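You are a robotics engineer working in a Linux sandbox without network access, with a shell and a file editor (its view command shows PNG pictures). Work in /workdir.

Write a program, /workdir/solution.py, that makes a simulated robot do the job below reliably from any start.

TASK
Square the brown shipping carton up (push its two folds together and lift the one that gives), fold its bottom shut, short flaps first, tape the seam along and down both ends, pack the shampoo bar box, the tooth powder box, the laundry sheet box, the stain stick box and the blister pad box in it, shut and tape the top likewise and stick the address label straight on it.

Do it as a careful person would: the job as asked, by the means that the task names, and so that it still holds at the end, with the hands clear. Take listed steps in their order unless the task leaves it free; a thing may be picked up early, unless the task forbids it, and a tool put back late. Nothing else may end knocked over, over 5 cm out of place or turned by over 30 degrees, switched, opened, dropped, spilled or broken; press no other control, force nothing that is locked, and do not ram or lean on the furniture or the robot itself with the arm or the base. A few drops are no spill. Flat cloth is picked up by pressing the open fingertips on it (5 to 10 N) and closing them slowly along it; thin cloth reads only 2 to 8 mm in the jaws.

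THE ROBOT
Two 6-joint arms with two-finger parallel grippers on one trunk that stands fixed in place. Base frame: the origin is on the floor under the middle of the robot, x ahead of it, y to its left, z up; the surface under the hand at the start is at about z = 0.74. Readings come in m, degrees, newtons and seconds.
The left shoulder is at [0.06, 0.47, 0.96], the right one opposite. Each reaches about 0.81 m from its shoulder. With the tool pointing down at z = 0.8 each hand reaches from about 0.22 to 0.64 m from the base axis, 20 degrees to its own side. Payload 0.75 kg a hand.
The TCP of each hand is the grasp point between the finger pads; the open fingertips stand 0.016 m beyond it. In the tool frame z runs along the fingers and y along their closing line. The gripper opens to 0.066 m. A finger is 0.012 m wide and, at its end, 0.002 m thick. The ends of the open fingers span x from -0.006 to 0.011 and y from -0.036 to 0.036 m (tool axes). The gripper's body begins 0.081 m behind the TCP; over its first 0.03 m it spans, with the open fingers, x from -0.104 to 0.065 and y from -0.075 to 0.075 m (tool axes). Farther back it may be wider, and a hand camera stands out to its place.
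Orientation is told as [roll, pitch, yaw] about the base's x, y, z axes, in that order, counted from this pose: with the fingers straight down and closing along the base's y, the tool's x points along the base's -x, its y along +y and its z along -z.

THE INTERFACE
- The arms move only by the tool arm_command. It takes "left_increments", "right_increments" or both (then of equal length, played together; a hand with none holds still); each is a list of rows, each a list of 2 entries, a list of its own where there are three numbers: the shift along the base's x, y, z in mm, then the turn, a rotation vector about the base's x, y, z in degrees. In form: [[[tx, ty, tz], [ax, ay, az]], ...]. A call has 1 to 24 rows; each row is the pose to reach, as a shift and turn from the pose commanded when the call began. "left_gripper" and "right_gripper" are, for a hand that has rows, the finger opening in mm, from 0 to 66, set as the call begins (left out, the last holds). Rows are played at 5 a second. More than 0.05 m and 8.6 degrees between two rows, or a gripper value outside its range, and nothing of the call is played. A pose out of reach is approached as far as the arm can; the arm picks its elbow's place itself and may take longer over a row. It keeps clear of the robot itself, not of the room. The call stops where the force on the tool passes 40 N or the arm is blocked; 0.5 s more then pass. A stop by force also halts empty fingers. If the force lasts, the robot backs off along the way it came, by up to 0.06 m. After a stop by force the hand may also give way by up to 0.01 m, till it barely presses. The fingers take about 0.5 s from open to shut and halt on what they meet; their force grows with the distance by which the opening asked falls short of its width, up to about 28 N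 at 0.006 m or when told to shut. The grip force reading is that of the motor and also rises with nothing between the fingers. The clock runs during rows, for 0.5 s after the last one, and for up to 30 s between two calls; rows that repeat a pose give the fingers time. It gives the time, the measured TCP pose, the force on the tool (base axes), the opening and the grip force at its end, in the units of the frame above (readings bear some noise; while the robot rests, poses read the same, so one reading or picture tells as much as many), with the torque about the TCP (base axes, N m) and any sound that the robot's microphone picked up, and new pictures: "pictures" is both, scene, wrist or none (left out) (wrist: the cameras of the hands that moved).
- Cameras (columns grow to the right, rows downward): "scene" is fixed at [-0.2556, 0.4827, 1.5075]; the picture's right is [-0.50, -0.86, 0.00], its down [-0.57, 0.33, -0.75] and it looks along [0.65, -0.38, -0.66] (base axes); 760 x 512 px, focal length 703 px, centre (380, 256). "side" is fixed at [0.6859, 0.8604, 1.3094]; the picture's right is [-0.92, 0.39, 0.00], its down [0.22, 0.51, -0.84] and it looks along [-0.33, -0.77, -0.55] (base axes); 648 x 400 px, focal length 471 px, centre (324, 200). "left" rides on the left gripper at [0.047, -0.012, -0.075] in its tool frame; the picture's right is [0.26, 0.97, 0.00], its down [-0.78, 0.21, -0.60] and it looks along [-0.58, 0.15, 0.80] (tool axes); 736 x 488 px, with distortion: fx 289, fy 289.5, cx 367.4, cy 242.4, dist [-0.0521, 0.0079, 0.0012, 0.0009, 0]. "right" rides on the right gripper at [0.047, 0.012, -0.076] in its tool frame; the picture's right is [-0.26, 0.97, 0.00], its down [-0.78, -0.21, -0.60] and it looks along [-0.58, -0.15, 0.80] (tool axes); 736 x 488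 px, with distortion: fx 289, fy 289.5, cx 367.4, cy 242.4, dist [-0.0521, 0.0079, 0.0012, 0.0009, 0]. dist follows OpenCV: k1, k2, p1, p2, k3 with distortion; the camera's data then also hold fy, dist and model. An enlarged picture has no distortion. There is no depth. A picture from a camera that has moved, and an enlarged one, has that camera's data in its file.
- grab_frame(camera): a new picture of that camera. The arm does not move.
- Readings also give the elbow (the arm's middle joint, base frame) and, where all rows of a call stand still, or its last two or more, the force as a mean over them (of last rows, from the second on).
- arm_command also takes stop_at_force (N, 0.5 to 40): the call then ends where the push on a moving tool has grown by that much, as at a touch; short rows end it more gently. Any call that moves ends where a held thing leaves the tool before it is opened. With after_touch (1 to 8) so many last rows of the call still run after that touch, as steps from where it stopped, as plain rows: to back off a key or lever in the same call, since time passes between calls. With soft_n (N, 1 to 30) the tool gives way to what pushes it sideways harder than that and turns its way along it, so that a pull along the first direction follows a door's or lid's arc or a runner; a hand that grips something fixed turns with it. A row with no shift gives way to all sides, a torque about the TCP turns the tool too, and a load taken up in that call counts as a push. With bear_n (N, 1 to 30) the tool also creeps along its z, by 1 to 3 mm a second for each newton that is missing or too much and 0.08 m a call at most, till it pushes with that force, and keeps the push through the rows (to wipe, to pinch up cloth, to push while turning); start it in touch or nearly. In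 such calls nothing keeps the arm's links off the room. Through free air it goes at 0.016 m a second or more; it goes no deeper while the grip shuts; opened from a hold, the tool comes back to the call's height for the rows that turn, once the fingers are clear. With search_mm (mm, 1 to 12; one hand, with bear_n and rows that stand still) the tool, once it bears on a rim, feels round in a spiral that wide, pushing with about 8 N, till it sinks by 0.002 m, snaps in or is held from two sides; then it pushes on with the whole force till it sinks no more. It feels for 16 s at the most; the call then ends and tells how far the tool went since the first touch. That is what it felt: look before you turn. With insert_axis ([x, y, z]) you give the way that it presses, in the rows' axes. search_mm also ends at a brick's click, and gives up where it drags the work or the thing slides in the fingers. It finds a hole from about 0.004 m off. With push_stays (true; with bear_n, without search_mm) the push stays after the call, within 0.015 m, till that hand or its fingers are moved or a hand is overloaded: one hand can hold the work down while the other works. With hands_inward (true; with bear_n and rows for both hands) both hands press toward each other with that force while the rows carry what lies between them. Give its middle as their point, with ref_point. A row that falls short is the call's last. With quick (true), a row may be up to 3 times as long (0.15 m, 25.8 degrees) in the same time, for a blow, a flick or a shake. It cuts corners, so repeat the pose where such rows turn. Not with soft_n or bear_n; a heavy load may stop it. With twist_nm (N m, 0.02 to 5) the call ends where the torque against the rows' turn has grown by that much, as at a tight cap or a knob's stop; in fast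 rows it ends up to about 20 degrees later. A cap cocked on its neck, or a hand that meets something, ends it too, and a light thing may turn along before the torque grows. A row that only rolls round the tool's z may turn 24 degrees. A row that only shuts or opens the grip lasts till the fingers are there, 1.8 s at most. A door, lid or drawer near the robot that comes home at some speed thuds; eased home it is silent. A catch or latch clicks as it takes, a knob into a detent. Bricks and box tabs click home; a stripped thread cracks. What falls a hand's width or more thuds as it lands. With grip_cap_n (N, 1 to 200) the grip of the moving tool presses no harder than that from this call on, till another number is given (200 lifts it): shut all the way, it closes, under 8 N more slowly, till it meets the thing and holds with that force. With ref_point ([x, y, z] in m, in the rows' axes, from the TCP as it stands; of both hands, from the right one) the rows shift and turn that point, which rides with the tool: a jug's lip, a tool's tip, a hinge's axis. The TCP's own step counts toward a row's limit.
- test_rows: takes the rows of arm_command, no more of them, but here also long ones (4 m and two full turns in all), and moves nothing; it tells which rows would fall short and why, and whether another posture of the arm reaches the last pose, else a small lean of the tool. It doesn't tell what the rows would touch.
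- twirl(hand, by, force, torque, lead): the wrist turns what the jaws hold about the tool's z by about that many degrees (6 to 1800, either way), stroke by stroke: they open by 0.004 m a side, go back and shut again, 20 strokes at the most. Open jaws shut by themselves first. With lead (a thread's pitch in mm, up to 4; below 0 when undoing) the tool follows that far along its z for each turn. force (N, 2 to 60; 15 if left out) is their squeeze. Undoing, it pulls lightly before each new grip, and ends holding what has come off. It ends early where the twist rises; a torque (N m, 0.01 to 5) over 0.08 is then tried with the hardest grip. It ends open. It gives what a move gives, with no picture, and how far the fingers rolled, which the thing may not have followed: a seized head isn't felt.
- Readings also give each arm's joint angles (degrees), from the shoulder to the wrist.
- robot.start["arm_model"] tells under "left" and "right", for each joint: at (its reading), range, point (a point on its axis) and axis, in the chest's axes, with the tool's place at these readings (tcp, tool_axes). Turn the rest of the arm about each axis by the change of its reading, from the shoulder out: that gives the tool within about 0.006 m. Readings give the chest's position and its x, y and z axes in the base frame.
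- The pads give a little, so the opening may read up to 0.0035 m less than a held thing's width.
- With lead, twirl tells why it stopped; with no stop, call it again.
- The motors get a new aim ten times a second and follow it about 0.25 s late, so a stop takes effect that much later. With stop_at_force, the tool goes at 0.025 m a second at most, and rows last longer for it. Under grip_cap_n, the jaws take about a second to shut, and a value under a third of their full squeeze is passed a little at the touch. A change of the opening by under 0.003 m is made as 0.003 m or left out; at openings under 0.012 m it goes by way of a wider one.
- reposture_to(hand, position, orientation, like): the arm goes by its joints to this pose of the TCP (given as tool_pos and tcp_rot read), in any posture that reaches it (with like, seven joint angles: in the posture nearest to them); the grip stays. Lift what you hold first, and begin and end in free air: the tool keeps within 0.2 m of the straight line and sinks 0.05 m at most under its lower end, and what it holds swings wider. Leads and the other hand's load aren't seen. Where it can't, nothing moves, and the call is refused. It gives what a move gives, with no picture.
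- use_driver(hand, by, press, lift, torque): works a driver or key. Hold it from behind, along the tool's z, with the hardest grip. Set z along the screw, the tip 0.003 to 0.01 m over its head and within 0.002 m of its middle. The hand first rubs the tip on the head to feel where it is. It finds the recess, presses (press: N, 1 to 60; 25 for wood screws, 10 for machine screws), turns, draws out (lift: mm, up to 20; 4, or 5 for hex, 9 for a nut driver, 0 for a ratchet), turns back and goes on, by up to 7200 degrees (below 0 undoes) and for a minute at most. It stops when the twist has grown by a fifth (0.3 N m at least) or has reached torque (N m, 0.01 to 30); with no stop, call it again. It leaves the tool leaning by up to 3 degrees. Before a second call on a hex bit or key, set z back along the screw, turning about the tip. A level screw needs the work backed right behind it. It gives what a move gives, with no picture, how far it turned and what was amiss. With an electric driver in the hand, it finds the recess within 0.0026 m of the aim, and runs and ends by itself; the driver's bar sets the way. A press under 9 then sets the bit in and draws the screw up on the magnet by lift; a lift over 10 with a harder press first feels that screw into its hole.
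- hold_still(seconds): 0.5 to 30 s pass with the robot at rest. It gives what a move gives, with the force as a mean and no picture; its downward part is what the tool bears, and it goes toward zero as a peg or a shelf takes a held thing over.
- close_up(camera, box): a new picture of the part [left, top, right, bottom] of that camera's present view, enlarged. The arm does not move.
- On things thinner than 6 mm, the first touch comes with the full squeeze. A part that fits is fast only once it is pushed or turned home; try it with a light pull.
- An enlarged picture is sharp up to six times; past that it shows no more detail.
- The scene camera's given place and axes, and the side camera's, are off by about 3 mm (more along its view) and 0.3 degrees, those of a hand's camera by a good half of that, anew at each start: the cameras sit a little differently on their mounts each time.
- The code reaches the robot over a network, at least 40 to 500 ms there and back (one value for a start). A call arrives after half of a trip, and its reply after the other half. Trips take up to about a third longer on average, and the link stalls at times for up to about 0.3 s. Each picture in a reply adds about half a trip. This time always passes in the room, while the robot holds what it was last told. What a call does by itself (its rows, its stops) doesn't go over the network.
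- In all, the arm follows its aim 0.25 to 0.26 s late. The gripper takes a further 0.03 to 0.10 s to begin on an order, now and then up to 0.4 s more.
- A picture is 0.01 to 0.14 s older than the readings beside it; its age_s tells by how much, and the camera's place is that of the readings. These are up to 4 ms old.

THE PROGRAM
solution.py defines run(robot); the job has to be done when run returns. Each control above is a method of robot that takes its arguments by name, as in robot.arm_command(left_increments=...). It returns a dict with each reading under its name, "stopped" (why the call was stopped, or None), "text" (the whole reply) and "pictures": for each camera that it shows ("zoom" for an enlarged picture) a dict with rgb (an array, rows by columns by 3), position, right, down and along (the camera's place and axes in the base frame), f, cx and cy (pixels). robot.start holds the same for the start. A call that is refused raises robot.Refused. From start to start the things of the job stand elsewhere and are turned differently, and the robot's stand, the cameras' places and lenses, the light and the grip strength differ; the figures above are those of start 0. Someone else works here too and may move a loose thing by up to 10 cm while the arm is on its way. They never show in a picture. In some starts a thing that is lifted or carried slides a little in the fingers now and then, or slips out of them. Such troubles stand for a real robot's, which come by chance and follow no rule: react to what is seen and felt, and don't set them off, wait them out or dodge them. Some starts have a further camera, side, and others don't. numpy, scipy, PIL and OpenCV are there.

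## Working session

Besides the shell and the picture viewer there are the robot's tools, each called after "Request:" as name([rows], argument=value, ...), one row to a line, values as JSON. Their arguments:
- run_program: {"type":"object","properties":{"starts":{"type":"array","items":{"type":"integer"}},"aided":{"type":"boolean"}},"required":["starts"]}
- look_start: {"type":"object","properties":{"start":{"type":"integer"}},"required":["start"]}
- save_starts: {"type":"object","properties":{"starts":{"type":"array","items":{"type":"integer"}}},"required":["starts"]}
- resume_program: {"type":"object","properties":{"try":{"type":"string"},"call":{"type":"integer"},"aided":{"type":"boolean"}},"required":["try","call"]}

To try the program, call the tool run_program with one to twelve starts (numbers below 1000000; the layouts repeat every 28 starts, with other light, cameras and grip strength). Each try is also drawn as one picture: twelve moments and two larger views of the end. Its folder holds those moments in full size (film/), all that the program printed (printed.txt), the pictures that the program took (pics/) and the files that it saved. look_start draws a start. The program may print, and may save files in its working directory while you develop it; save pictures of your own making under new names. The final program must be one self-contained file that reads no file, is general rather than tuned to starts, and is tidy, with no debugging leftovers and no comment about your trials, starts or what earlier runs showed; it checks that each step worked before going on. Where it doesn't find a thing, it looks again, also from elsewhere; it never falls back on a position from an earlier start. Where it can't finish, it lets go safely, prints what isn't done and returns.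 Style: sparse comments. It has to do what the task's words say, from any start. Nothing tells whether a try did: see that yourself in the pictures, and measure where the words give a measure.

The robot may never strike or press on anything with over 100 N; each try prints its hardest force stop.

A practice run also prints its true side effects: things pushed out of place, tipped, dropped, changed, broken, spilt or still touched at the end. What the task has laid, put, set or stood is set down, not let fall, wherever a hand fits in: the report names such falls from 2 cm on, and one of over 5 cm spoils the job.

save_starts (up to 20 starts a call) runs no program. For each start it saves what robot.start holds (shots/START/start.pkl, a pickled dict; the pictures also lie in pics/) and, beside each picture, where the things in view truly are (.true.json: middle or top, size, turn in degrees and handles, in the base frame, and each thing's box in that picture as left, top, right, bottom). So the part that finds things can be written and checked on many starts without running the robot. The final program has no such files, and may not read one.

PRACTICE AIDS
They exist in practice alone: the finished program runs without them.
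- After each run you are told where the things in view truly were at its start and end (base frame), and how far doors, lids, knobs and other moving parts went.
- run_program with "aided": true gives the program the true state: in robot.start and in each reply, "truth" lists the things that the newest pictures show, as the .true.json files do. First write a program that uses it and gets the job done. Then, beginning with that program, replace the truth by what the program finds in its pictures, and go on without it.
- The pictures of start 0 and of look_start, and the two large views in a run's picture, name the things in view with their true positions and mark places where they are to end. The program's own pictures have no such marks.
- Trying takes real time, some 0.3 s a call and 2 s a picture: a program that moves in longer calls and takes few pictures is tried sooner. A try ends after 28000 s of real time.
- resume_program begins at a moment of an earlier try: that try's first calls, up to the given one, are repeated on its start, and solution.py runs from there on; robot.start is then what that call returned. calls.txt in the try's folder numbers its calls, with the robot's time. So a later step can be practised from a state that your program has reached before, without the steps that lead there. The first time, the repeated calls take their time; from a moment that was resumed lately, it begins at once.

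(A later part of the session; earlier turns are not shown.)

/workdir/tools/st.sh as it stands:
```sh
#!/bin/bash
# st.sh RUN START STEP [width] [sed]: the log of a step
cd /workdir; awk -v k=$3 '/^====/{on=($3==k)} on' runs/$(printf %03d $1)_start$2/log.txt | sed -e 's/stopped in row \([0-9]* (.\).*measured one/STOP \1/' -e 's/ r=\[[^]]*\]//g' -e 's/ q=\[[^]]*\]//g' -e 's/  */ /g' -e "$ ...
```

```bash
cd /workdir && tools/st.sh 68 175041 8 220 's/#.*held=/held=/; s/# .*||/||/; s/# .*//' | grep -v "see_carton\|leave_seam\|hold_seam\|open_free\|see_gun\|NONE" | sed -n 1,100p | cut -c1-150
```

```text
==== [223] 8 tape the bottom's first half t=376 rt=1336
 see find_gun [456, -538, 769]/11
[229] take_gun:5 | r [385 -573 859] d=[0.6 -0.9 -0.8] F=[-5 2 1] w=60.1 
[230] take_gun:6 | r [385 -572 825] d=[1.2 0.6 -0.4] F=[1 -1 3] w=60.1 
[231] take_gun:7 | r [384 -573 825] d=[0.5 -1.0 -0.1] F=[6 -2 -3] w=60.1 
 share take_gun 0.91
[233] take_gun:10 | r [384 -574 779] d=[-0.2 -1.8 -0.6] F=[1 0 2] w=60.1 
[234] take_gun:11 | r [383 -574 779] d=[-0.9 -1.5 -1.1] F=[0 0 5] w=21.8 
[235] take_gun:17 | r [538 -545 974] d=[-1.8 -4.6 3.9] F=[-12 1 4] w=21.8 
[236] take_gun:19 | r [510 -548 1047] d=[-0.5 -1.2 -2.6] F=[2 0 -8] w=21.7 
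[237] tape_half:10 | r [391 -265 1162] d=[0.2 -1.0 -0.9] F=[11 1 -1] w=21.7 
[238] see_grip:3 | r [391 -265 1162] d=[0.2 -0.8 -0.8] F=[10 -1 -1] w=21.7 
 see find_held_gun [-3, 19, 90]/166
[240] tape_seam:2 | r [381 -177 1114] d=[-1.2 -0.6 -2.0] F=[1 0 0] w=21.7 
[241] tape_seam:3 | r [384 -177 1116] d=[1.6 -0.1 -1.0] F=[9 3 -2] w=21.7 
[242] tape_seam:4 | r [385 -177 1092] d=[3.1 -0.7 5.0] F=[1 0 5] w=21.8 || heard: rip
[243] tape_seam:6 | r [385 -196 1091] d=[0.6 0.7 3.5] F=[8 3 2] w=21.8 || heard: rip
[244] tape_seam:6 | r [387 -217 1089] d=[0.3 -0.0 1.8] F=[1 2 0] w=22.0 || heard: rip
[245] tape_seam:6 | r [389 -235 1090] d=[0.8 1.7 2.1] F=[7 2 1] w=22.0 || heard: rip
[246] tape_seam:6 | r [392 -256 1090] d=[1.1 0.9 2.4] F=[8 3 1] w=22.0 || heard: rip
[247] tape_seam:6 | r [393 -276 1090] d=[0.9 0.2 2.1] F=[8 2 2] w=22.0 || heard: rip
[248] tape_seam:6 | r [396 -295 1089] d=[1.4 1.1 1.5] F=[-6 2 -2] w=22.1 || heard: rip
[249] tape_seam:7 | r [396 -299 1116] d=[0.9 -0.6 -0.7] F=[1 0 -8] w=21.7 
[250] tape_wall:4 | r [402 -365 1003] d=[0.2 -0.0 0.2] F=[7 -3 -6] w=21.7 
[251] tape_wall:7 | r [399 -349 1003] d=[-1.5 6.3 -0.6] F=[7 -4 -8] w=22.4 
[252] tape_wall:9 | r [399 -349 1003] d=[-1.6 6.4 -0.5] F=[7 -4 -6] w=22.4 
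[253] tape_wall:9 | r [399 -346 996] d=[-1.5 6.6 -0.9] F=[0 -4 0] w=22.7 
[254] tape_wall:9 | r [406 -344 1004] d=[-2.2 5.2 -1.9] F=[-6 -2 -4] w=22.7 
[255] tape_wall:9 | r [392 -346 1000] d=[-0.2 5.2 -0.4] F=[9 -5 -7] w=22.7 
[256] tape_wall:9 | r [398 -346 982] d=[-2.2 9.2 0.1] F=[-6 1 -2] w=22.7 
[257] tape_wall:9 | r [399 -345 976] d=[-1.5 7.1 0.3] F=[1 -4 -1] w=22.7 
[258] tape_wall:9 | r [406 -344 984] d=[-1.8 5.5 -1.2] F=[1 -3 -10] w=22.7 
[259] tape_wall:9 | r [392 -346 979] d=[-0.6 5.0 0.0] F=[8 -4 -7] w=22.7 
[260] tape_wall:9 | r [397 -346 962] d=[-3.6 9.6 -0.4] F=[-6 0 -2] w=22.7 
[261] tape_wall:9 | r [398 -345 956] d=[-1.9 7.6 -0.4] F=[1 -3 -1] w=22.7 
[262] tape_wall:9 | r [406 -343 964] d=[-1.6 6.1 -1.3] F=[1 -3 -9] w=22.7 
[263] tape_wall:9 | r [391 -346 959] d=[-1.4 5.1 0.3] F=[8 -4 -8] w=22.7 
[264] tape_wall:11 | r [397 -346 955] d=[-3.5 8.9 -0.3] F=[-7 1 -2] w=22.7 
[265] tape_wall:12 | r [404 -377 955] d=[1.2 -2.2 -0.5] F=[-5 3 -3] w=22.7 || heard: snap
[266] tape_wall:13 | r [403 -377 1124] d=[-0.1 -0.2 -1.5] F=[1 -1 -8] w=22.7 
 wall rips 0
[269] put_gun:2 | r [508 -547 1053] d=[-0.9 -1.6 -1.2] F=[10 -3 -1] w=21.7 
[270] see_grip:3 | r [508 -547 1053] d=[-0.9 -1.2 -1.3] F=[10 -3 -2] w=21.7 
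 see find_held_gun [12, 19, 92]/6
[272] put_gun:5 | r [543 -536 1024] d=[7.1 4.2 32.8] F=[-6 2 28] w=21.8 
[273] put_gun:6 | r [531 -550 978] d=[-5.3 -10.1 -12.5] F=[0 0 7] w=22.6 
[274] put_gun:8 | r [535 -547 975] d=[-0.8 -7.0 0.3] F=[2 0 15] w=22.7 
[275] put_gun:9 STOP 11 (r | r [435 -570 914] d=[-0.0 -0.0 -0.0] F=[2 0 -7] w=22.4 
!!!! [275] tape the bottom's first half: the arms were stopped: STOP 11 (r
==== [275] 8 recover t=465 rt=1670
[278] back_off:2 | l [370 81 1030] d=[-0.2 0.3 0.0] F=[-1 0 -5] w=50.2 | r [436 -570 915] d=[0.6 -0.4 1.0] F=[2 -2 -1] w=22.2 
[280] back_off:13 | l [370 81 1098] d=[0.5 0.3 -2.1] F=[1 0 -5] w=50.2 | r [424 -573 1052] d=[3.1 -1.2 2.4] F=[2 -1 -9] w=22.0 
[281] put_gun:2 | r [512 -546 1058] d=[5.0 0.1 2.6] F=[1 0 -2] w=21.8 
[282] see_grip:3 | r [512 -546 1058] d=[5.0 0.1 2.3] F=[0 0 -1] w=21.8 
 see find_held_gun [-24, 20, 77]/178
[284] put_gun:5 | r [544 -545 1006] d=[7.7 -3.7 28.7] F=[-12 1 12] w=21.8 
[285] put_gun:6 | r [544 -545 1005] d=[7.8 -3.2 27.9] F=[-2 -2 25] w=21.8 
[286] put_gun:8 | r [544 -547 997] d=[8.4 -5.6 35.3] F=[-7 -1 30] w=22.1 
[287] put_gun:9 | r [392 -565 807] d=[-1.8 5.4 5.0] F=[1 0 2] w=21.8 
[288] put_gun:11 | r [387 -566 777] d=[-1.8 4.9 3.8] F=[0 0 2] w=21.8 
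[289] put_gun:12 | r [387 -567 777] d=[-1.8 4.5 3.7] F=[1 0 2] w=59.8 
[290] put_gun:14 | r [388 -569 858] d=[-0.3 2.0 6.2] F=[0 0 -6] w=59.8 
 see find_carton [366, -3, 877]/-84 corner 91 flaps [92, 90, 91, 91]
==== [295] 8 tape the bottom's first half t=490 rt=1758
 see find_carton [366, -3, 877]/-84 corner 91 flaps [91, 90, 91, 91]
 tape ######...
 see find_gun [463, -538, 769]/13
[309] take_gun:5 | r [391 -570 865] d=[-0.9 3.6 5.3] F=[1 0 5] w=59.8 
[310] take_gun:6 | r [389 -569 831] d=[-2.0 5.0 5.5] F=[1 0 3] w=59.8 
[311] take_gun:7 | r [393 -574 827] d=[1.9 -0.8 2.4] F=[-6 3 2] w=59.8 
 share take_gun 0.92
[313] take_gun:10 | r [391 -574 783] d=[-0.5 -0.7 3.2] F=[-1 0 1] w=59.8 
[314] take_gun:11 | r [391 -574 782] d=[-0.7 -0.4 2.5] F=[0 0 2] w=21.8 
[315] take_gun:17 | r [549 -544 975] d=[2.6 -5.1 5.4] F=[-13 2 2] w=21.8 
[316] take_gun:19 | r [522 -548 1048] d=[5.0 -2.7 -1.9] F=[2 0 -8] w=21.7 
[317] tape_half:10 | r [402 -265 1164] d=[9.3 -2.8 1.8] F=[10 2 -1] w=21.7 
[318] see_grip:3 | r [402 -265 1164] d=[9.2 -2.7 1.9] F=[9 1 -2] w=21.7 
 see find_held_gun [4, 19, 88]/45
[320] tape_wall:4 | r [411 -362 1000] d=[4.2 -0.4 4.0] F=[8 -2 -7] w=21.7 
[321] tape_wall:5 | r [407 -361 996] d=[0.3 0.2 0.7] F=[1 0 -2] w=21.7 
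[322] tape_wall:7 | r [403 -345 997] d=[-2.2 6.5 1.6] F=[5 -4 -8] w=22.5 
[323] tape_wall:9 | r [403 -345 997] d=[-2.2 6.6 1.7] F=[5 -4 -7] w=22.4 
[324] tape_wall:9 | r [403 -342 991] d=[-1.5 6.4 1.6] F=[0 -4 -1] w=22.9 || heard: rip
[325] tape_wall:9 | r [402 -343 977] d=[-3.2 8.6 2.1] F=[0 -2 -1] w=22.7 
[326] tape_wall:9 | r [402 -342 970] d=[-2.8 6.1 1.7] F=[2 -6 0] w=22.7 
[327] tape_wall:9 | r [411 -341 979] d=[-2.1 4.8 1.3] F=[2 -3 -10] w=22.7 
[328] tape_wall:9 | r [397 -343 975] d=[-0.3 4.4 3.4] F=[8 -6 -8] w=22.7 
[329] tape_wall:9 | r [401 -343 959] d=[-4.2 8.5 3.9] F=[-6 0 -2] w=22.7 
[330] tape_wall:9 | r [402 -342 953] d=[-3.4 6.4 4.1] F=[1 -5 -1] w=22.7 
[331] tape_wall:9 | r [410 -340 959] d=[-2.8 5.0 1.8] F=[0 -4 -8] w=22.7 
[332] tape_wall:9 | r [396 -342 956] d=[-1.1 5.0 4.2] F=[9 -5 -8] w=22.7 
[333] tape_wall:11 | r [401 -342 951] d=[-4.5 9.0 3.7] F=[-6 1 -2] w=22.7 
[334] tape_wall:12 | r [407 -372 951] d=[-0.2 -0.5 2.9] F=[-6 2 -3] w=22.7 
[335] tape_wall:13 | r [413 -375 1125] d=[5.8 -1.8 0.9] F=[1 0 -8] w=22.7 || heard: snap
 wall rips 1
[338] put_gun:2 | r [516 -546 1048] d=[3.8 -0.9 -5.1] F=[8 -2 -2] w=21.7 
[339] see_grip:3 | r [516 -546 1047] d=[3.5 -1.0 -6.1] F=[9 -2 -1] w=21.7 
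 see find_held_gun [13, 18, 91]/6
[341] put_gun:5 | r [546 -535 1014] d=[8.4 4.5 23.2] F=[-1 -1 14] w=23.3 
[342] put_gun:6 | r [537 -545 981] d=[-0.7 -5.3 -9.0] F=[6 0 8] w=21.8 
```

```bash
cd /workdir && ls runs/068_start175041/pics | awk -F_ '$1>=223 && $1<=280' | grep -v json | tr '\n' ' '; cat tools/mont.py; ls runs/068_start175041/film
```

```text
223_zoom.png 224_zoom.png 225_left.png 226_right.png 241_zoom.png 242_zoom.png 243_left.png 244_right.png 253_zoom.png 254_zoom.png 255_left.png 256_right.png 258_zoom.png 259_zoom.png 260_right.png 265_right.png 273_right.png import sys,cv2,numpy as np
def mont(files,out,cols=2,scale=1.0,labels=None):
    ims=[cv2.imread(f) if isinstance(f,str) else f for f in files]
    ims=[cv2.resize(i,None,fx=scale,fy=scale,interpolation=cv2.INTER_AREA if scale<1 else cv2.INTER_CUBIC) for i in ims]
    h=max(i.shape[0] for i in ims);w=max(i.shape[1] for i in ims)
    rows=(len(ims)+cols-1)//cols
    M=np.zeros((rows*h,cols*w,3),np.uint8)
    for k,i in enumerate(ims):
        r,c=divmod(k,cols);M[r*h:r*h+i.shape[0],c*w:c*w+i.shape[1]]=i
        lab=labels[k] if labels else (files[k].split('/')[-1] if isinstance(files[k],str) else str(k))
        cv2.putText(M,lab,(c*w+4,r*h+14),0,0.45,(0,0,255),1)
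    cv2.imwrite(out,M)
if __name__=='__main__':
    mont(sys.argv[4:],sys.argv[1],int(sys.argv[2]),float(sys.argv[3]))
00_0s.png
01_28s.png
02_76s.png
03_100s.png
04_146s.png
05_195s.png
06_257s.png
07_355s.png
08_465s.png
09_547s.png
10_615s.png
11_658s.png
```

```bash
cd /workdir && d=runs/068_start175041; ls $d/pics | grep -v json | sort -n | sed -n 130,175p | tr '\n' ' '; python tools/mont.py view/m.png 2 0.9 $d/film/07_355s.png $d/film/08_465s.png $d/film/09_547s.png $d/film/11_658s.png
```

```text
436_zoom.png 437_left.png 438_right.png 440_zoom.png 441_zoom.png 442_left.png 443_right.png 444_right.png 449_zoom.png 450_zoom.png 451_right.png 453_zoom.png 454_zoom.png 455_right.png 457_zoom.png 458_zoom.png 459_right.png 
```

View /workdir/view/m.png

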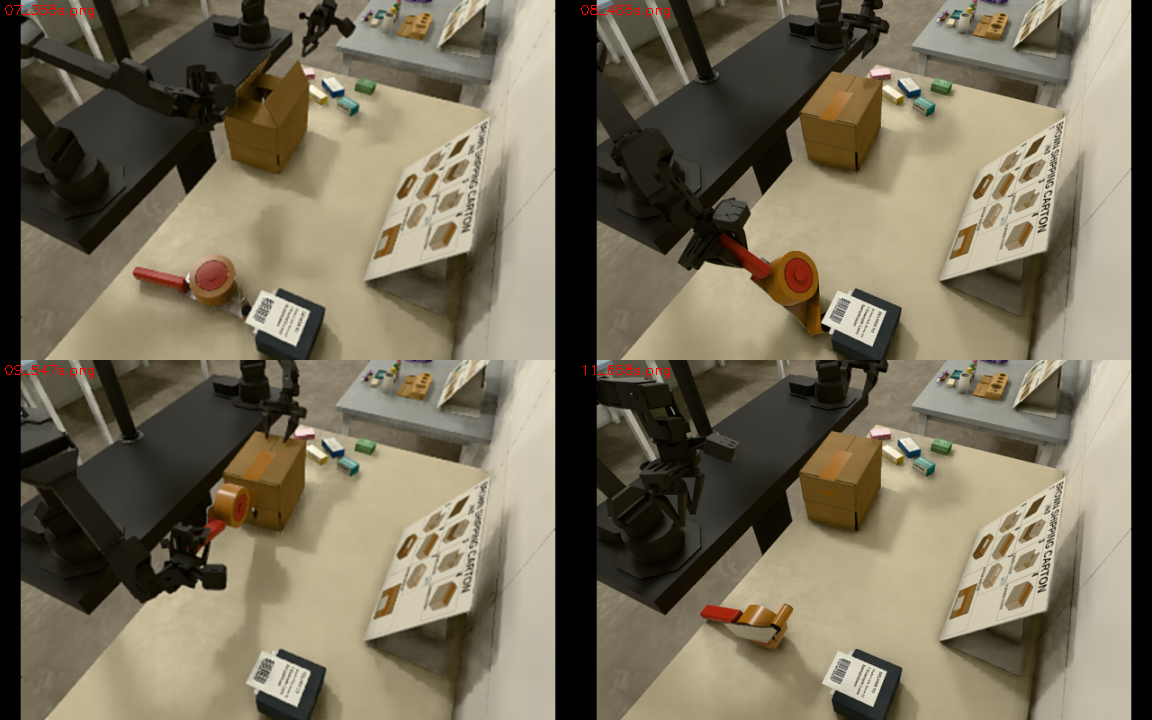

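```bash
cd /workdir && F='s/#.*held=/held=/; s/# .*||/||/; s/# .*//'; tools/st.sh 68 470874 8 220 "$F" | grep -v "see_carton\|leave_seam\|hold_seam\|open_free\|see_gun\|NONE\|tape_seam\|tape_wall" | cut -c1-130;  tools/st.sh 68 470874 10 220 "$F" | grep -v "see_carton\|leave_seam\|hold_seam\|open_free\|tape_seam\|tape_wall" | head -24 | cut -c1-130; echo; grep "take_gun\|put_gun\|tape_half\|!!!!\|find_gun\|tape_seam" runs/068_start898035/log.txt | sed -e 's/stopped in row \([0-9]* (.\).*measured one/STOP \1/' -e 's/ r=\[[^]]*\]//g' -e 's/# .*//' | head -30 | cut -c1-170
```

```text
==== [144] 8 tape the bottom's first half t=231 rt=872
 see find_gun [386, -229, 769]/9
[149] take_gun:5 | r [314 -259 860] d=[1.0 0.6 -0.5] F=[0 0 3] w=59.7 
[150] take_gun:6 | r [312 -258 825] d=[-0.9 2.0 -0.5] F=[0 1 4] w=59.7 
[151] take_gun:7 | r [314 -261 825] d=[1.6 -1.1 -0.4] F=[4 4 -4] w=59.7 
 share take_gun 0.91
[153] take_gun:10 | r [312 -263 778] d=[-0.9 -3.4 -1.6] F=[-2 -1 3] w=59.7 
[154] take_gun:11 | r [311 -262 778] d=[-1.8 -2.1 -2.5] F=[-3 -3 4] w=22.0 
[155] take_gun:17 | r [465 -233 967] d=[-5.2 1.8 -3.3] F=[-7 -4 -5] w=21.7 
[156] take_gun:19 | r [437 -241 1046] d=[-2.7 -1.2 -3.7] F=[2 3 -10] w=21.7 
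[157] tape_half:10 | r [383 -250 1160] d=[-2.8 -1.5 -2.1] F=[10 2 -2] w=21.7 
[158] see_grip:3 | r [383 -250 1160] d=[-2.9 -1.7 -2.3] F=[8 1 -1] w=21.7 
 see find_held_gun [-20, 18, 85]/178
 wall rips 2
[184] put_gun:2 STOP 10 (r | r [441 -239 1054] d=[-0.0 -0.0 -0.0] F=[-4 -2 -3] w=0.0 || heard: thud
!!!! [184] tape the bottom's first half: the arms were stopped: STOP 10 (r
==== [184] 8 recover t=299 rt=1188
[187] back_off:2 | l [367 98 1027] d=[0.2 -0.0 0.2] F=[0 0 -4] w=49.5 | r [442 -238 1049] d=[1.0 0.4 -4.7] F=[-2 -2 0] w=0.0 
[189] back_off:13 | l [366 98 1099] d=[-0.4 0.4 -1.2] F=[1 -2 -4] w=49.5 | r [440 -238 1094] d=[-0.9 0.5 -6.0] F=[-7 -5 -4] w=49.5
 see find_carton [357, 41, 877]/-88 corner 91 flaps [90, 90, 90, 90]
==== [194] 8 tape the bottom's first half t=307 rt=1224
 see find_carton [357, 41, 877]/-88 corner 91 flaps [90, 90, 91, 90]
 tape #########
==== [218] 10 tape the bottom's second half t=345 rt=1369
 see find_carton [365, 13, 877]/-86 corner 91 flaps [92, 90, 91, 90]
 tape #........
[229] see_gun:1 | r [286 -248 981] d=[0.2 0.9 -8.3] F=[-1 0 2] w=65.5 
 see find_gun NONE
[233] see_gun:1 | r [357 -277 1033] d=[1.1 1.9 -6.4] F=[-6 -3 -4] w=65.5 
 see find_gun NONE
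[237] see_gun:1 | r [237 -192 1083] d=[1.2 -3.2 -6.3] F=[1 1 -4] w=65.5 
 see find_gun [377, -295, 769]/7
[241] take_gun:5 | r [306 -324 855] d=[1.3 -0.6 -5.2] F=[6 4 -2] w=59.5 
[242] take_gun:6 | r [305 -324 820] d=[0.4 -0.4 -5.3] F=[2 0 4] w=59.5 
[243] take_gun:7 | r [304 -323 822] d=[-0.1 0.4 -3.9] F=[5 4 -4] w=59.5 
 share take_gun 0.77
[245] take_gun:10 STOP 5 (r | r [314 -316 812] d=[-0.0 -0.0 -0.0] F=[0 1 -2] w=59.5 
!!!! [245] tape the bottom's second half: the arms were stopped: STOP 5 (r
==== [245] 10 recover t=380 rt=1477
[248] back_off:2 | l [356 101 942] d=[0.1 0.1 0.1] F=[-2 2 5] w=55.5 | r [314 -317 811] d=[-0.3 -0.4 -0.5] F=[3 2 4] w=59.5 
[250] back_off:13 | l [355 123 1073] d=[-0.1 1.6 -0.6] F=[1 -2 -3] w=49.5 | r [302 -318 978] d=[-3.4 -0.4 -1.7] F=[1 1 -5] w=49.5 
 see find_carton [363, 14, 877]/-86 corner 91 flaps [92, 89, 91, 90]
==== [255] 10 tape the bottom's second half t=389 rt=1510
 see find_carton [363, 14, 877]/-86 corner 91 flaps [92, 89, 91, 90]
 tape #........
[265] see_gun:1 | r [274 -316 987] d=[-3.3 -0.7 -1.7] F=[5 4 2] w=65.5 
 see find_gun NONE

  see find_gun [652, -163, 769]/14
  see find_gun [648, -162, 769]/14
[206] take_gun:5  | r [579 -201 859] d=[0.8 -1.5 -0.7] F=[1 0 2] w=60.1 q=[30 40 72 -9 48 20] 
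[207] take_gun:6  | r [579 -201 826] d=[1.1 -1.5 0.7] F=[1 0 2] w=60.1 q=[30 42 74 -10 43 21] 
[208] take_gun:7  | r [577 -199 823] d=[-1.3 0.5 -1.9] F=[1 0 2] w=60.1 q=[30 43 74 -9 43 21] 
  share take_gun 0.92
[210] take_gun:10  | r [576 -198 778] d=[-1.6 1.1 -2.0] F=[-1 -1 3] w=60.1 q=[30 47 75 -10 37 22] 
[211] take_gun:11  | r [576 -198 778] d=[-1.4 1.1 -2.1] F=[-2 -1 6] w=21.8 q=[30 47 75 -10 37 22] 
[212] take_gun:17  | r [613 -190 964] d=[-2.3 -0.0 -5.6] F=[-15 -8 -7] w=21.8 q=[28 49 32 -5 82 14] 
[213] take_gun:19 STOP 3 (r | r [601 -194 937] d=[-0.0 -0.0 -0.0] F=[-15 -7 -7] w=21.8 q=[29 49 38 -5 81 14] 
!!!! [213] tape the bottom's first half: the arms were stopped: STOP 3 (r
[219] put_gun:2  | r [535 -226 1038] d=[1.9 -1.2 -11.8] F=[15 8 1] w=22.0 q=[29 25 60 -6 78 15] 
[222] put_gun:5  | r [578 -209 969] d=[-36.5 -20.1 -20.1] F=[-11 -5 -2] w=21.8 q=[27 54 20 -2 102 13] 
[223] put_gun:6  | r [577 -208 968] d=[-37.6 -19.4 -20.9] F=[7 4 5] w=21.8 q=[27 54 20 -2 102 13] 
[224] put_gun:8  | r [581 -207 960] d=[-33.6 -17.6 -12.8] F=[-6 -2 5] w=21.8 q=[27 56 19 -2 101 13] 
[225] put_gun:9  | r [552 -204 805] d=[2.6 0.9 -5.0] F=[-4 -3 0] w=21.8 q=[30 41 80 -10 41 22] 
[226] put_gun:11  | r [578 -197 778] d=[4.9 2.1 -0.4] F=[-7 -4 7] w=21.8 q=[30 47 75 -11 38 23] 
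[227] put_gun:12  | r [578 -198 778] d=[5.3 1.9 -0.4] F=[1 0 -1] w=59.6 q=[30 47 75 -11 38 24] 
[228] put_gun:14  | r [574 -200 853] d=[1.1 -0.1 -4.2] F=[1 2 -6] w=59.6 q=[30 39 74 -9 47 21] 
  see find_gun [649, -162, 769]/14
[249] take_gun:5  | r [582 -200 855] d=[2.8 -1.2 -5.3] F=[1 1 3] w=60.1 q=[29 41 71 -9 48 21] 
[250] take_gun:6  | r [582 -201 818] d=[2.8 -1.6 -6.8] F=[-1 0 3] w=60.1 q=[29 44 73 -10 43 21] 
[251] take_gun:7  | r [579 -199 824] d=[-0.3 0.7 -0.9] F=[9 6 -4] w=60.1 q=[29 43 74 -9 43 20] 
  share take_gun 0.93
[253] take_gun:10  | r [577 -199 777] d=[-1.9 0.1 -2.6] F=[-2 -2 3] w=60.1 q=[30 47 75 -11 38 22] 
[254] take_gun:11  | r [577 -199 776] d=[-2.2 0.1 -3.7] F=[-5 -4 3] w=21.8 q=[30 48 75 -11 38 22] 
[255] take_gun:17  | r [617 -190 960] d=[0.0 -0.6 -9.5] F=[-5 -2 -4] w=21.8 q=[28 52 28 -5 84 13] 
[256] take_gun:19 STOP 3 (r | r [604 -194 942] d=[-0.0 -0.0 -0.0] F=[-14 -8 -6] w=21.8 q=[28 49 37 -5 81 14] 
!!!! [256] tape the bottom's first half: the arms were stopped: STOP 3 (r
[262] put_gun:2 STOP 4 (r | r [578 -205 952] d=[-0.0 -0.0 -0.0] F=[5 3 0] w=21.8 q=[29 47 38 -5 89 13] 
```

```bash
cd /workdir && d=runs/068_start470874; e=runs/068_start898035; ls $d/film $e/film | tr '\n' ' '; python tools/mont.py view/m.png 3 0.8 $d/film/07*.png $d/film/08*.png $d/film/09*.png $d/film/11*.png $e/film/08*.png $e/film/11*.png
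```

```text
runs/068_start470874/film: 00_0s.png 01_18s.png 02_58s.png 03_84s.png 04_107s.png 05_140s.png 06_201s.png 07_251s.png 08_300s.png 09_376s.png 10_471s.png 11_520s.png  runs/068_start898035/film: 00_0s.png 01_23s.png 02_54s.png 03_80s.png 04_102s.png 05_142s.png 06_177s.png 07_247s.png 08_306s.png 09_381s.png 10_444s.png 11_511s.png 
```

View /workdir/view/m.png

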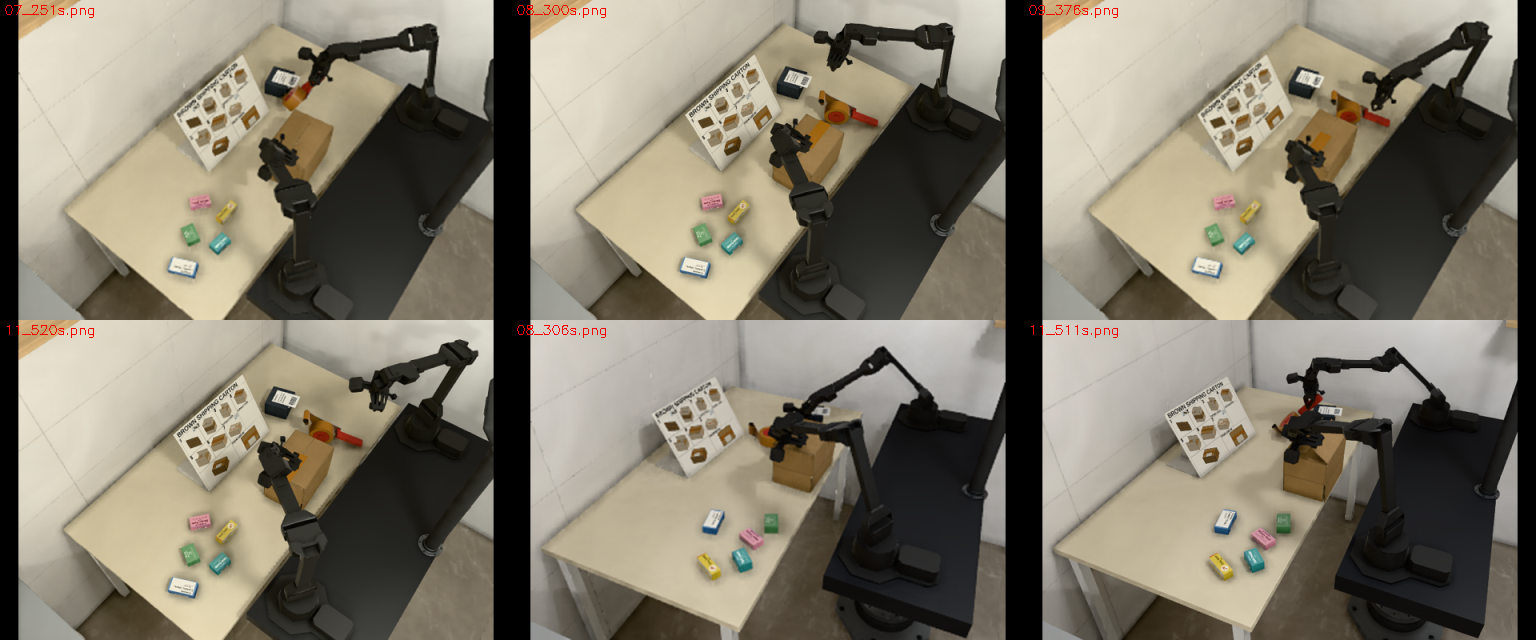

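```bash
cd /workdir && for d in runs/0[5-6]*_start*; do [ -f $d/log.txt ] || continue; n=$(grep -c "take_gun:1[789]\|take_gun:2[0-9]" $d/log.txt); l=$(grep "left the tool" $d/log.txt | grep -v '^!!!!' | sed -e 's/stopped in row \([0-9]* (.\).*tool[^|]*/row \1 /' | awk '{printf "%s %s row%s; ", $1, $2, $4}'); [ -n "$l" ] && echo "$(basename $d) lifts=$n: $l"; done | cut -c1-220; echo; for r in 060 061 062 063 064 065 066 067 068; do echo -n "$r: "; for d in runs/${r}_start*; do echo -n "${d##*start}($(grep -c 'take_gun:1[9]\|take_gun:2[0-9]' $d/log.txt 2>/dev/null)) "; done; echo; done
```

```text
061_start4 lifts=0: [215] put_gun:5 row1; 
062_start5 lifts=0: [44] pick:20 row3; 
064_start37 lifts=2: [34] put_down:3 row8; 
064_start41 lifts=3: [313] take_gun:17 row5; 
065_start39 lifts=8: [481] break_long:13 row4; 
065_start40 lifts=8: [528] break_long:13 row3; 
065_start42 lifts=9: [515] break_long:13 row4; [638] take_gun:17 row5; 
065_start43 lifts=8: [135] break_long:13 row3; [338] pick:18 row3; [539] break_long:13 row4; 
065_start50 lifts=9: [256] take_gun:17 row6; 
065_start51 lifts=8: [499] break_long:13 row5; 
068_start175041 lifts=4: [356] put_gun:9 row9; 
068_start388059 lifts=16: [545] break_long:13 row4; 
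068_start470874 lifts=2: [184] put_gun:2 row10; 
068_start54817 lifts=9: [283] take_gun:17 row10; 
068_start911920 lifts=8: [470] break_long:13 row4; 

060: *() 
061: 0(0) 4(0) 9(0) 
062: 1(0) 19(0) 2(0) 22(0) 3(0) 5(0) 
063: 12(0) 14(0) 19(0) 2(0) 24(0) 3(0) 
064: 28(2) 29(2) 30(2) 32(2) 33(2) 34(2) 35(2) 37(1) 38(2) 41(1) 47(0) 49(2) 
065: 31(4) 36(4) 39(4) 40(4) 42(4) 43(4) 44(0) 45(0) 46(4) 48(4) 50(4) 51(4) 
066: 44(0) 
067: 40(0) 43(0) 48(0) 
068: 118605(0) 175041(2) 219183(0) 249364(11) 388059(8) 470874(1) 54817(4) 699399(0) 827613(4) 869392(4) 898035(4) 911920(4) 
```

```bash
cd /workdir && for d in runs/06[45]_start*; do echo "$(basename $d): $(grep 'see held' $d/log.txt | awk '{print $3 $4 $5}' | head -4 | tr '\n' ' ')"; done | grep -v ': $' | cut -c1-150;  tools/st.sh 65 39 8 200 's/#.*held=/held=/; s/# .*||/||/; s/# .*//' | grep "tape_\|see held" | sed -n 1,32p
```

```text
064_start28: [-31,15,82]/24/-2 [-18,15,86]/15/-3 [-40,18,80]/31/-1 [-41,16,85]/30/-1 
064_start29: [-23,15,86]/20/-2 [-8,15,84]/10/-2 [-21,15,85]/19/-2 [-7,15,87]/10/-1 
064_start30: [-33,17,83]/28/1 [-30,13,83]/28/-2 [-31,16,86]/26/-1 [-17,15,91]/16/-3 
064_start32: [-31,17,84]/26/-1 [-16,16,90]/16/-1 [-30,17,85]/24/-1 [-16,16,91]/15/-1 
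064_start33: [-33,24,82]/26/4 [-31,15,90]/25/-2 Nonetrue[-32, [-25,15,87]/22/-2 
064_start34: [-33,15,85]/27/-1 [-20,14,97]/19/-1 [-36,15,83]/30/-1 [-22,15,95]/20/-0 
064_start35: [-34,16,74]/32/-1 [-26,13,88]/23/-3 [-36,15,77]/30/-1 [-26,12,89]/22/-1 
064_start37: [-6,15,87]/7/-2 
064_start38: [-21,19,91]/14/-0 [-7,15,98]/5/-2 [-19,16,87]/15/-3 
064_start41: [-3,15,92]/5/-2 [10,15,97]/-4/-3 
064_start49: [-34,15,87]/25/-1 [-22,16,95]/17/-0 [-29,15,88]/23/-3 
065_start31: [-25,16,91]/13/-2 [-17,12,87]/13/-3 [-25,14,79]/20/-3 [-12,13,89]/11/-3 
065_start36: [-31,20,83]/25/1 [-27,13,83]/23/-4 Nonetrue[-33, [-29,13,82]/26/-3 
065_start39: [-30,16,85]/23/-1 [-19,16,91]/15/-2 [-29,16,85]/23/-1 [-16,17,91]/15/-2 
065_start40: [-26,20,78]/21/0 [-26,12,79]/21/-6 [-25,21,77]/21/0 [-29,20,72]/24/-0 
065_start42: [-14,14,92]/10/-1 [4,15,96]/-0/-1 [-12,18,92]/12/0 [4,15,91]/1/-2 
065_start43: [-15,20,96]/13/1 [-13,15,95]/20/-2 [-25,15,90]/21/-2 [-13,17,99]/12/0 
065_start46: [-18,18,87]/15/0 [-13,14,87]/13/-3 [-18,18,90]/15/0 [-9,14,92]/10/-2 
065_start48: [-12,13,93]/5/-4 [1,13,99]/3/-2 [-14,13,92]/6/-4 [-1,13,97]/4/-2 
065_start50: [-15,15,88]/12/-3 [-4,15,93]/7/-1 [-15,14,89]/12/-2 [3,15,94]/0/-1 
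065_start51: [-8,14,92]/7/-2 [11,16,93]/-5/-1 [-7,14,91]/8/-3 [9,16,94]/-3/-1 
 see held [-30, 16, 85]/23/-1 true [-30, 22, 85]/21/1 roller err [6, -8, -7] 0.4s
 see held [-19, 16, 91]/15/-2 true [-22, 19, 89]/14/-0 roller err [2, -7, 1] 0.4s
```

```bash
cd /workdir && for s in 51 48; do tools/st.sh 65 $s 8 200 's/#.*held=/held=/; s/# .*||/||/; s/# .*//' | grep "held" | sed -n 4,34p | cut -c1-140; echo; done; sed -n '/def tape_half/,$p' old/src_06[5-7]/l_tape.py 2>/dev/null | head -50; ls old
```

```text
[154] see_grip:3 | r [383 -264 1172] d=[-0.2 -1.6 -1.7] F=[8 0 -1] w=21.9 held=[-8 20 90]/7/-0 roller=[91 2 81]
 see held [-8, 14, 92]/7/-2 true [-8, 20, 90]/7/-0 roller err [-2, -7, -9] 0.4s
[158] draw_tape:14 | r [381 -178 1115] d=[-0.8 -2.1 -2.1] F=[1 -1 -1] w=21.9 held=[-8 20 91]/7/-0 roller=[-2 2 32]
[159] draw_tape:15 | r [382 -176 1117] d=[0.3 0.3 -0.4] F=[-8 -2 -6] w=21.9 held=[-9 20 91]/7/-0 roller=[-5 3 34]
[160] draw_tape:17 | r [382 -175 1092] d=[1.0 1.0 2.9] F=[0 -1 5] w=21.9 held=[-7 17 92]/6/1 roller=[-8 2 10] || heard: rip
[161] draw_tape:20 | r [382 -175 1092] d=[1.0 1.0 2.6] F=[1 -1 4] w=21.9 held=[-7 18 92]/6/1 roller=[-9 2 11]
[162] draw_tape:22 | r [384 -195 1091] d=[0.9 0.9 1.3] F=[8 4 0] w=21.9 held=[-8 18 91]/7/1 roller=[12 2 9] || heard: rip
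[163] draw_tape:22 | r [384 -215 1091] d=[0.2 1.6 1.4] F=[8 3 1] w=21.9 held=[-7 18 91]/6/1 roller=[32 -1 8] || heard: rip
[164] draw_tape:22 | r [387 -234 1090] d=[1.3 1.8 0.7] F=[7 3 1] w=21.9 held=[-7 19 90]/6/2 roller=[51 2 9] || heard: rip
[165] draw_tape:22 | r [387 -255 1090] d=[0.5 1.6 0.6] F=[9 2 1] w=21.9 held=[-8 19 90]/6/2 roller=[71 2 10] || heard: rip
[166] draw_tape:22 | r [389 -275 1090] d=[0.9 1.6 0.9] F=[9 1 0] w=21.9 held=[-7 19 91]/6/2 roller=[91 2 10] || heard: rip
[167] draw_tape:22 | r [390 -295 1090] d=[0.7 1.1 0.8] F=[-2 2 -3] w=21.9 held=[-7 18 90]/6/2 roller=[112 1 9] || heard: rip
[168] draw_tape:23 | r [391 -298 1118] d=[1.2 -0.3 0.3] F=[1 1 -8] w=21.9 held=[-8 20 91]/7/0 roller=[118 4 34]
[169] draw_tape:24 | r [394 -357 1005] d=[0.4 0.8 -1.7] F=[8 -3 -8] w=21.9 held=[-8 18 91]/7/-0 roller=[132 4 1]
[170] draw_tape:26 | r [392 -352 1008] d=[-1.5 6.1 1.2] F=[4 -6 -6] w=21.9 held=[-8 18 91]/7/-0 roller=[127 -1 4]
[171] draw_tape:28 | r [392 -349 1009] d=[-1.3 7.3 2.7] F=[4 -4 -5] w=21.9 held=[-8 18 90]/7/-0 roller=[123 -1 9]
[172] draw_tape:28 | r [391 -344 1013] d=[-2.0 12.2 0.5] F=[1 0 -9] w=21.9 held=[-8 18 91]/7/-1 roller=[119 -4 10]
[173] draw_tape:28 | r [390 -344 1019] d=[-3.0 12.3 0.3] F=[1 0 -9] w=21.9 held=[-9 19 90]/7/-0 roller=[119 -5 16]
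[174] draw_tape:28 | r [390 -344 1025] d=[-3.3 11.8 -0.1] F=[1 0 -10] w=21.9 held=[-8 18 91]/7/-0 roller=[119 -7 21]
[175] draw_tape:28 | r [389 -341 1008] d=[-4.0 11.3 1.2] F=[0 -2 2] w=21.9 held=[-9 20 90]/7/1 roller=[113 -8 12]
[176] draw_tape:28 | r [390 -340 998] d=[-2.6 11.7 3.8] F=[0 -3 3] w=21.9 held=[-8 23 90]/6/3 roller=[111 -9 11]
[177] draw_tape:31 | r [391 -343 980] d=[-1.7 12.6 5.8] F=[1 1 6] w=23.0 held=[-8 28 87]/6/7 roller=[111 -5 10]
[178] draw_tape:31 | r [391 -342 976] d=[-1.9 11.6 8.7] F=[1 -2 7] w=23.0 held=[-8 28 87]/7/7 roller=[109 -3 11]
[179] draw_tape:31 | r [398 -339 988] d=[-3.3 12.2 3.4] F=[1 1 -6] w=22.6 held=[-6 26 88]/6/6 roller=[109 -4 10]
[180] draw_tape:31 | r [384 -342 981] d=[-0.6 10.4 6.6] F=[7 -2 -3] w=22.8 held=[-9 28 87]/7/7 roller=[109 -9 10]
[181] draw_tape:31 | r [392 -342 965] d=[-0.8 13.7 10.5] F=[-6 -1 7] w=26.2 held=[-8 32 87]/7/9 roller=[107 -2 9]
[182] draw_tape:31 | r [393 -342 958] d=[-0.3 12.1 10.8] F=[-1 -3 8] w=28.1 held=[-7 35 86]/6/11 roller=[106 -4 9]
[183] draw_tape:31 | r [399 -337 974] d=[-1.4 14.1 9.8] F=[-2 -1 -1] w=23.9 held=[-7 30 89]/6/8 roller=[102 0 11]
[184] draw_tape:31 | r [388 -341 968] d=[2.9 10.9 13.6] F=[7 -1 2] w=25.1 held=[-8 31 88]/7/9 roller=[105 -4 10]
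[185] draw_tape:32 | r [387 -374 953] d=[1.0 -1.7 -1.2] F=[-6 2 -2] w=23.0 held=[-7 10 93]/7/-5 roller=[155 -6 -71]
[186] draw_tape:33 | r [396 -378 1126] d=[1.2 -0.5 0.1] F=[2 -1 -8] w=23.0 held=[-7 12 94]/6/-6 roller=[192 2 47]

[167] see_grip:3 | r [377 -262 1171] d=[-2.3 -1.1 -2.6] F=[9 2 -1] w=21.8 held=[-8 18 92]/7/-1 roller=[92 -3 76]
 see held [-12, 13, 93]/5/-4 true [-8, 18, 92]/7/-1 roller err [0, -9, -10] 0.4s
[171] draw_tape:14 | r [370 -178 1114] d=[-1.6 -0.7 -3.3] F=[0 0 0] w=21.8 held=[-9 19 92]/7/-0 roller=[-6 -2 33]
[172] draw_tape:15 | r [371 -177 1116] d=[-0.5 0.0 -0.8] F=[-5 -1 -8] w=21.8 held=[-9 19 91]/7/0 roller=[-8 1 37]
[173] draw_tape:17 | r [372 -176 1091] d=[0.9 0.5 1.6] F=[2 0 3] w=21.8 held=[-7 15 93]/6/1 roller=[-9 0 10] || heard: rip
[174] draw_tape:20 | r [372 -176 1090] d=[1.0 0.4 1.3] F=[2 0 2] w=21.8 held=[-7 16 93]/5/1 roller=[-10 -2 10]
[175] draw_tape:22 | r [372 -196 1090] d=[0.1 0.6 0.4] F=[8 3 -1] w=21.8 held=[-8 16 92]/6/1 roller=[9 0 11] || heard: rip
[176] draw_tape:22 | r [374 -216 1090] d=[0.1 1.1 1.1] F=[8 3 0] w=21.8 held=[-7 16 92]/6/1 roller=[31 0 10] || heard: rip
[177] draw_tape:22 | r [375 -236 1090] d=[0.2 0.7 0.6] F=[8 3 1] w=21.8 held=[-7 16 92]/6/2 roller=[49 0 11] || heard: rip
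[178] draw_tape:22 | r [376 -256 1089] d=[-0.3 1.1 0.3] F=[7 3 0] w=21.8 held=[-6 16 92]/6/1 roller=[69 -1 11] || heard: rip
[179] draw_tape:22 | r [376 -275 1089] d=[-1.3 1.2 0.0] F=[5 1 -1] w=21.8 held=[-7 16 92]/6/1 roller=[91 -3 9] || heard: rip
[180] draw_tape:22 | r [377 -296 1090] d=[-1.2 0.6 0.7] F=[-9 1 -3] w=21.8 held=[-6 16 92]/6/2 roller=[110 -3 11] || heard: rip
[181] draw_tape:23 | r [378 -299 1116] d=[-0.6 0.0 -1.6] F=[1 0 -8] w=21.8 held=[-8 18 92]/6/-0 roller=[115 -1 34]
[182] draw_tape:24 | r [382 -358 1004] d=[0.3 0.2 -1.6] F=[9 -3 -8] w=21.8 held=[-7 16 92]/6/-0 roller=[131 -1 3]
[183] draw_tape:26 | r [378 -348 1007] d=[-3.7 9.9 0.6] F=[6 -2 -7] w=21.8 held=[-7 16 91]/6/-0 roller=[121 -11 9]
[184] draw_tape:28 | r [378 -346 1007] d=[-4.0 10.3 0.9] F=[5 -2 -6] w=21.8 held=[-7 17 92]/6/-0 roller=[118 -11 10]
[185] draw_tape:28 | r [378 -346 1011] d=[-4.1 10.3 -0.6] F=[1 1 -10] w=21.8 held=[-8 17 92]/6/0 roller=[118 -11 14]
[186] draw_tape:28 | r [378 -346 1017] d=[-3.8 10.4 -0.8] F=[0 0 -9] w=21.8 held=[-8 17 92]/7/0 roller=[118 -9 20]
[187] draw_tape:28 | r [378 -346 1023] d=[-4.0 10.5 -0.4] F=[0 0 -10] w=21.8 held=[-8 17 92]/7/0 roller=[118 -9 26]
[188] draw_tape:28 | r [378 -342 1007] d=[-3.4 10.0 1.2] F=[1 -1 2] w=21.8 held=[-8 17 91]/7/-0 roller=[115 -10 10]
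[189] draw_tape:28 | r [379 -342 997] d=[-2.9 10.6 3.4] F=[1 0 3] w=21.8 held=[-7 20 90]/6/2 roller=[112 -10 11]
[190] draw_tape:31 | r [380 -346 978] d=[-1.8 10.2 3.9] F=[0 0 3] w=22.9 held=[-6 27 89]/6/8 roller=[111 -9 12]
[191] draw_tape:31 | r [380 -344 974] d=[-1.2 10.4 6.6] F=[1 -2 4] w=22.9 held=[-6 27 89]/6/8 roller=[109 -8 10]
[192] draw_tape:31 | r [386 -340 986] d=[-3.5 11.6 1.8] F=[0 0 -8] w=22.6 held=[-5 24 90]/5/5 roller=[108 -7 11]
[193] draw_tape:31 | r [372 -344 979] d=[-1.1 9.0 5.3] F=[8 -2 -4] w=22.6 held=[-7 26 90]/6/7 roller=[109 -13 11]
[194] draw_tape:31 | r [379 -345 963] d=[-2.7 11.2 9.1] F=[-8 1 8] w=25.2 held=[-7 30 88]/7/10 roller=[109 -7 11]
[195] draw_tape:31 | r [381 -343 957] d=[-0.8 10.8 9.8] F=[1 -2 8] w=27.0 held=[-6 32 87]/6/11 roller=[107 -5 10]
[196] draw_tape:31 | r [387 -340 971] d=[-2.9 11.9 7.5] F=[-1 0 -2] w=22.9 held=[-7 28 89]/6/8 roller=[105 -1 11]
[197] draw_tape:31 | r [376 -344 966] d=[2.4 9.1 11.6] F=[8 -1 1] w=24.1 held=[-7 28 89]/6/8 roller=[107 -7 10]
[198] draw_tape:32 | r [375 -373 953] d=[0.2 0.0 -1.3] F=[-6 3 -2] w=22.9 held=[-7 7 94]/7/-6 roller=[152 -8 -69]
[199] draw_tape:33 | r [382 -378 1123] d=[-0.8 -0.1 -1.6] F=[0 0 -8] w=22.9 held=[-8 10 94]/7/-5 roller=[190 0 48]

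    def tape_half(self, taped):
        if self.carton.upper.min() < 75:
            self.shut_long()
        if not self.left.push.any():
            self.hold_seam()
        self.take_gun()
        self.draw_tape(taped)
        self.leave_seam()
        self.put_gun()
        if self.see_carton(flaps=(8, 2, 8, 2)).upper.min() < 75:
            raise Trouble("the tape doesn't hold the flaps down")
b_arm.py
dev.py
dev_059.py
dev_060.py
src_059
src_060
src_061
src_062
src_065
src_068
```

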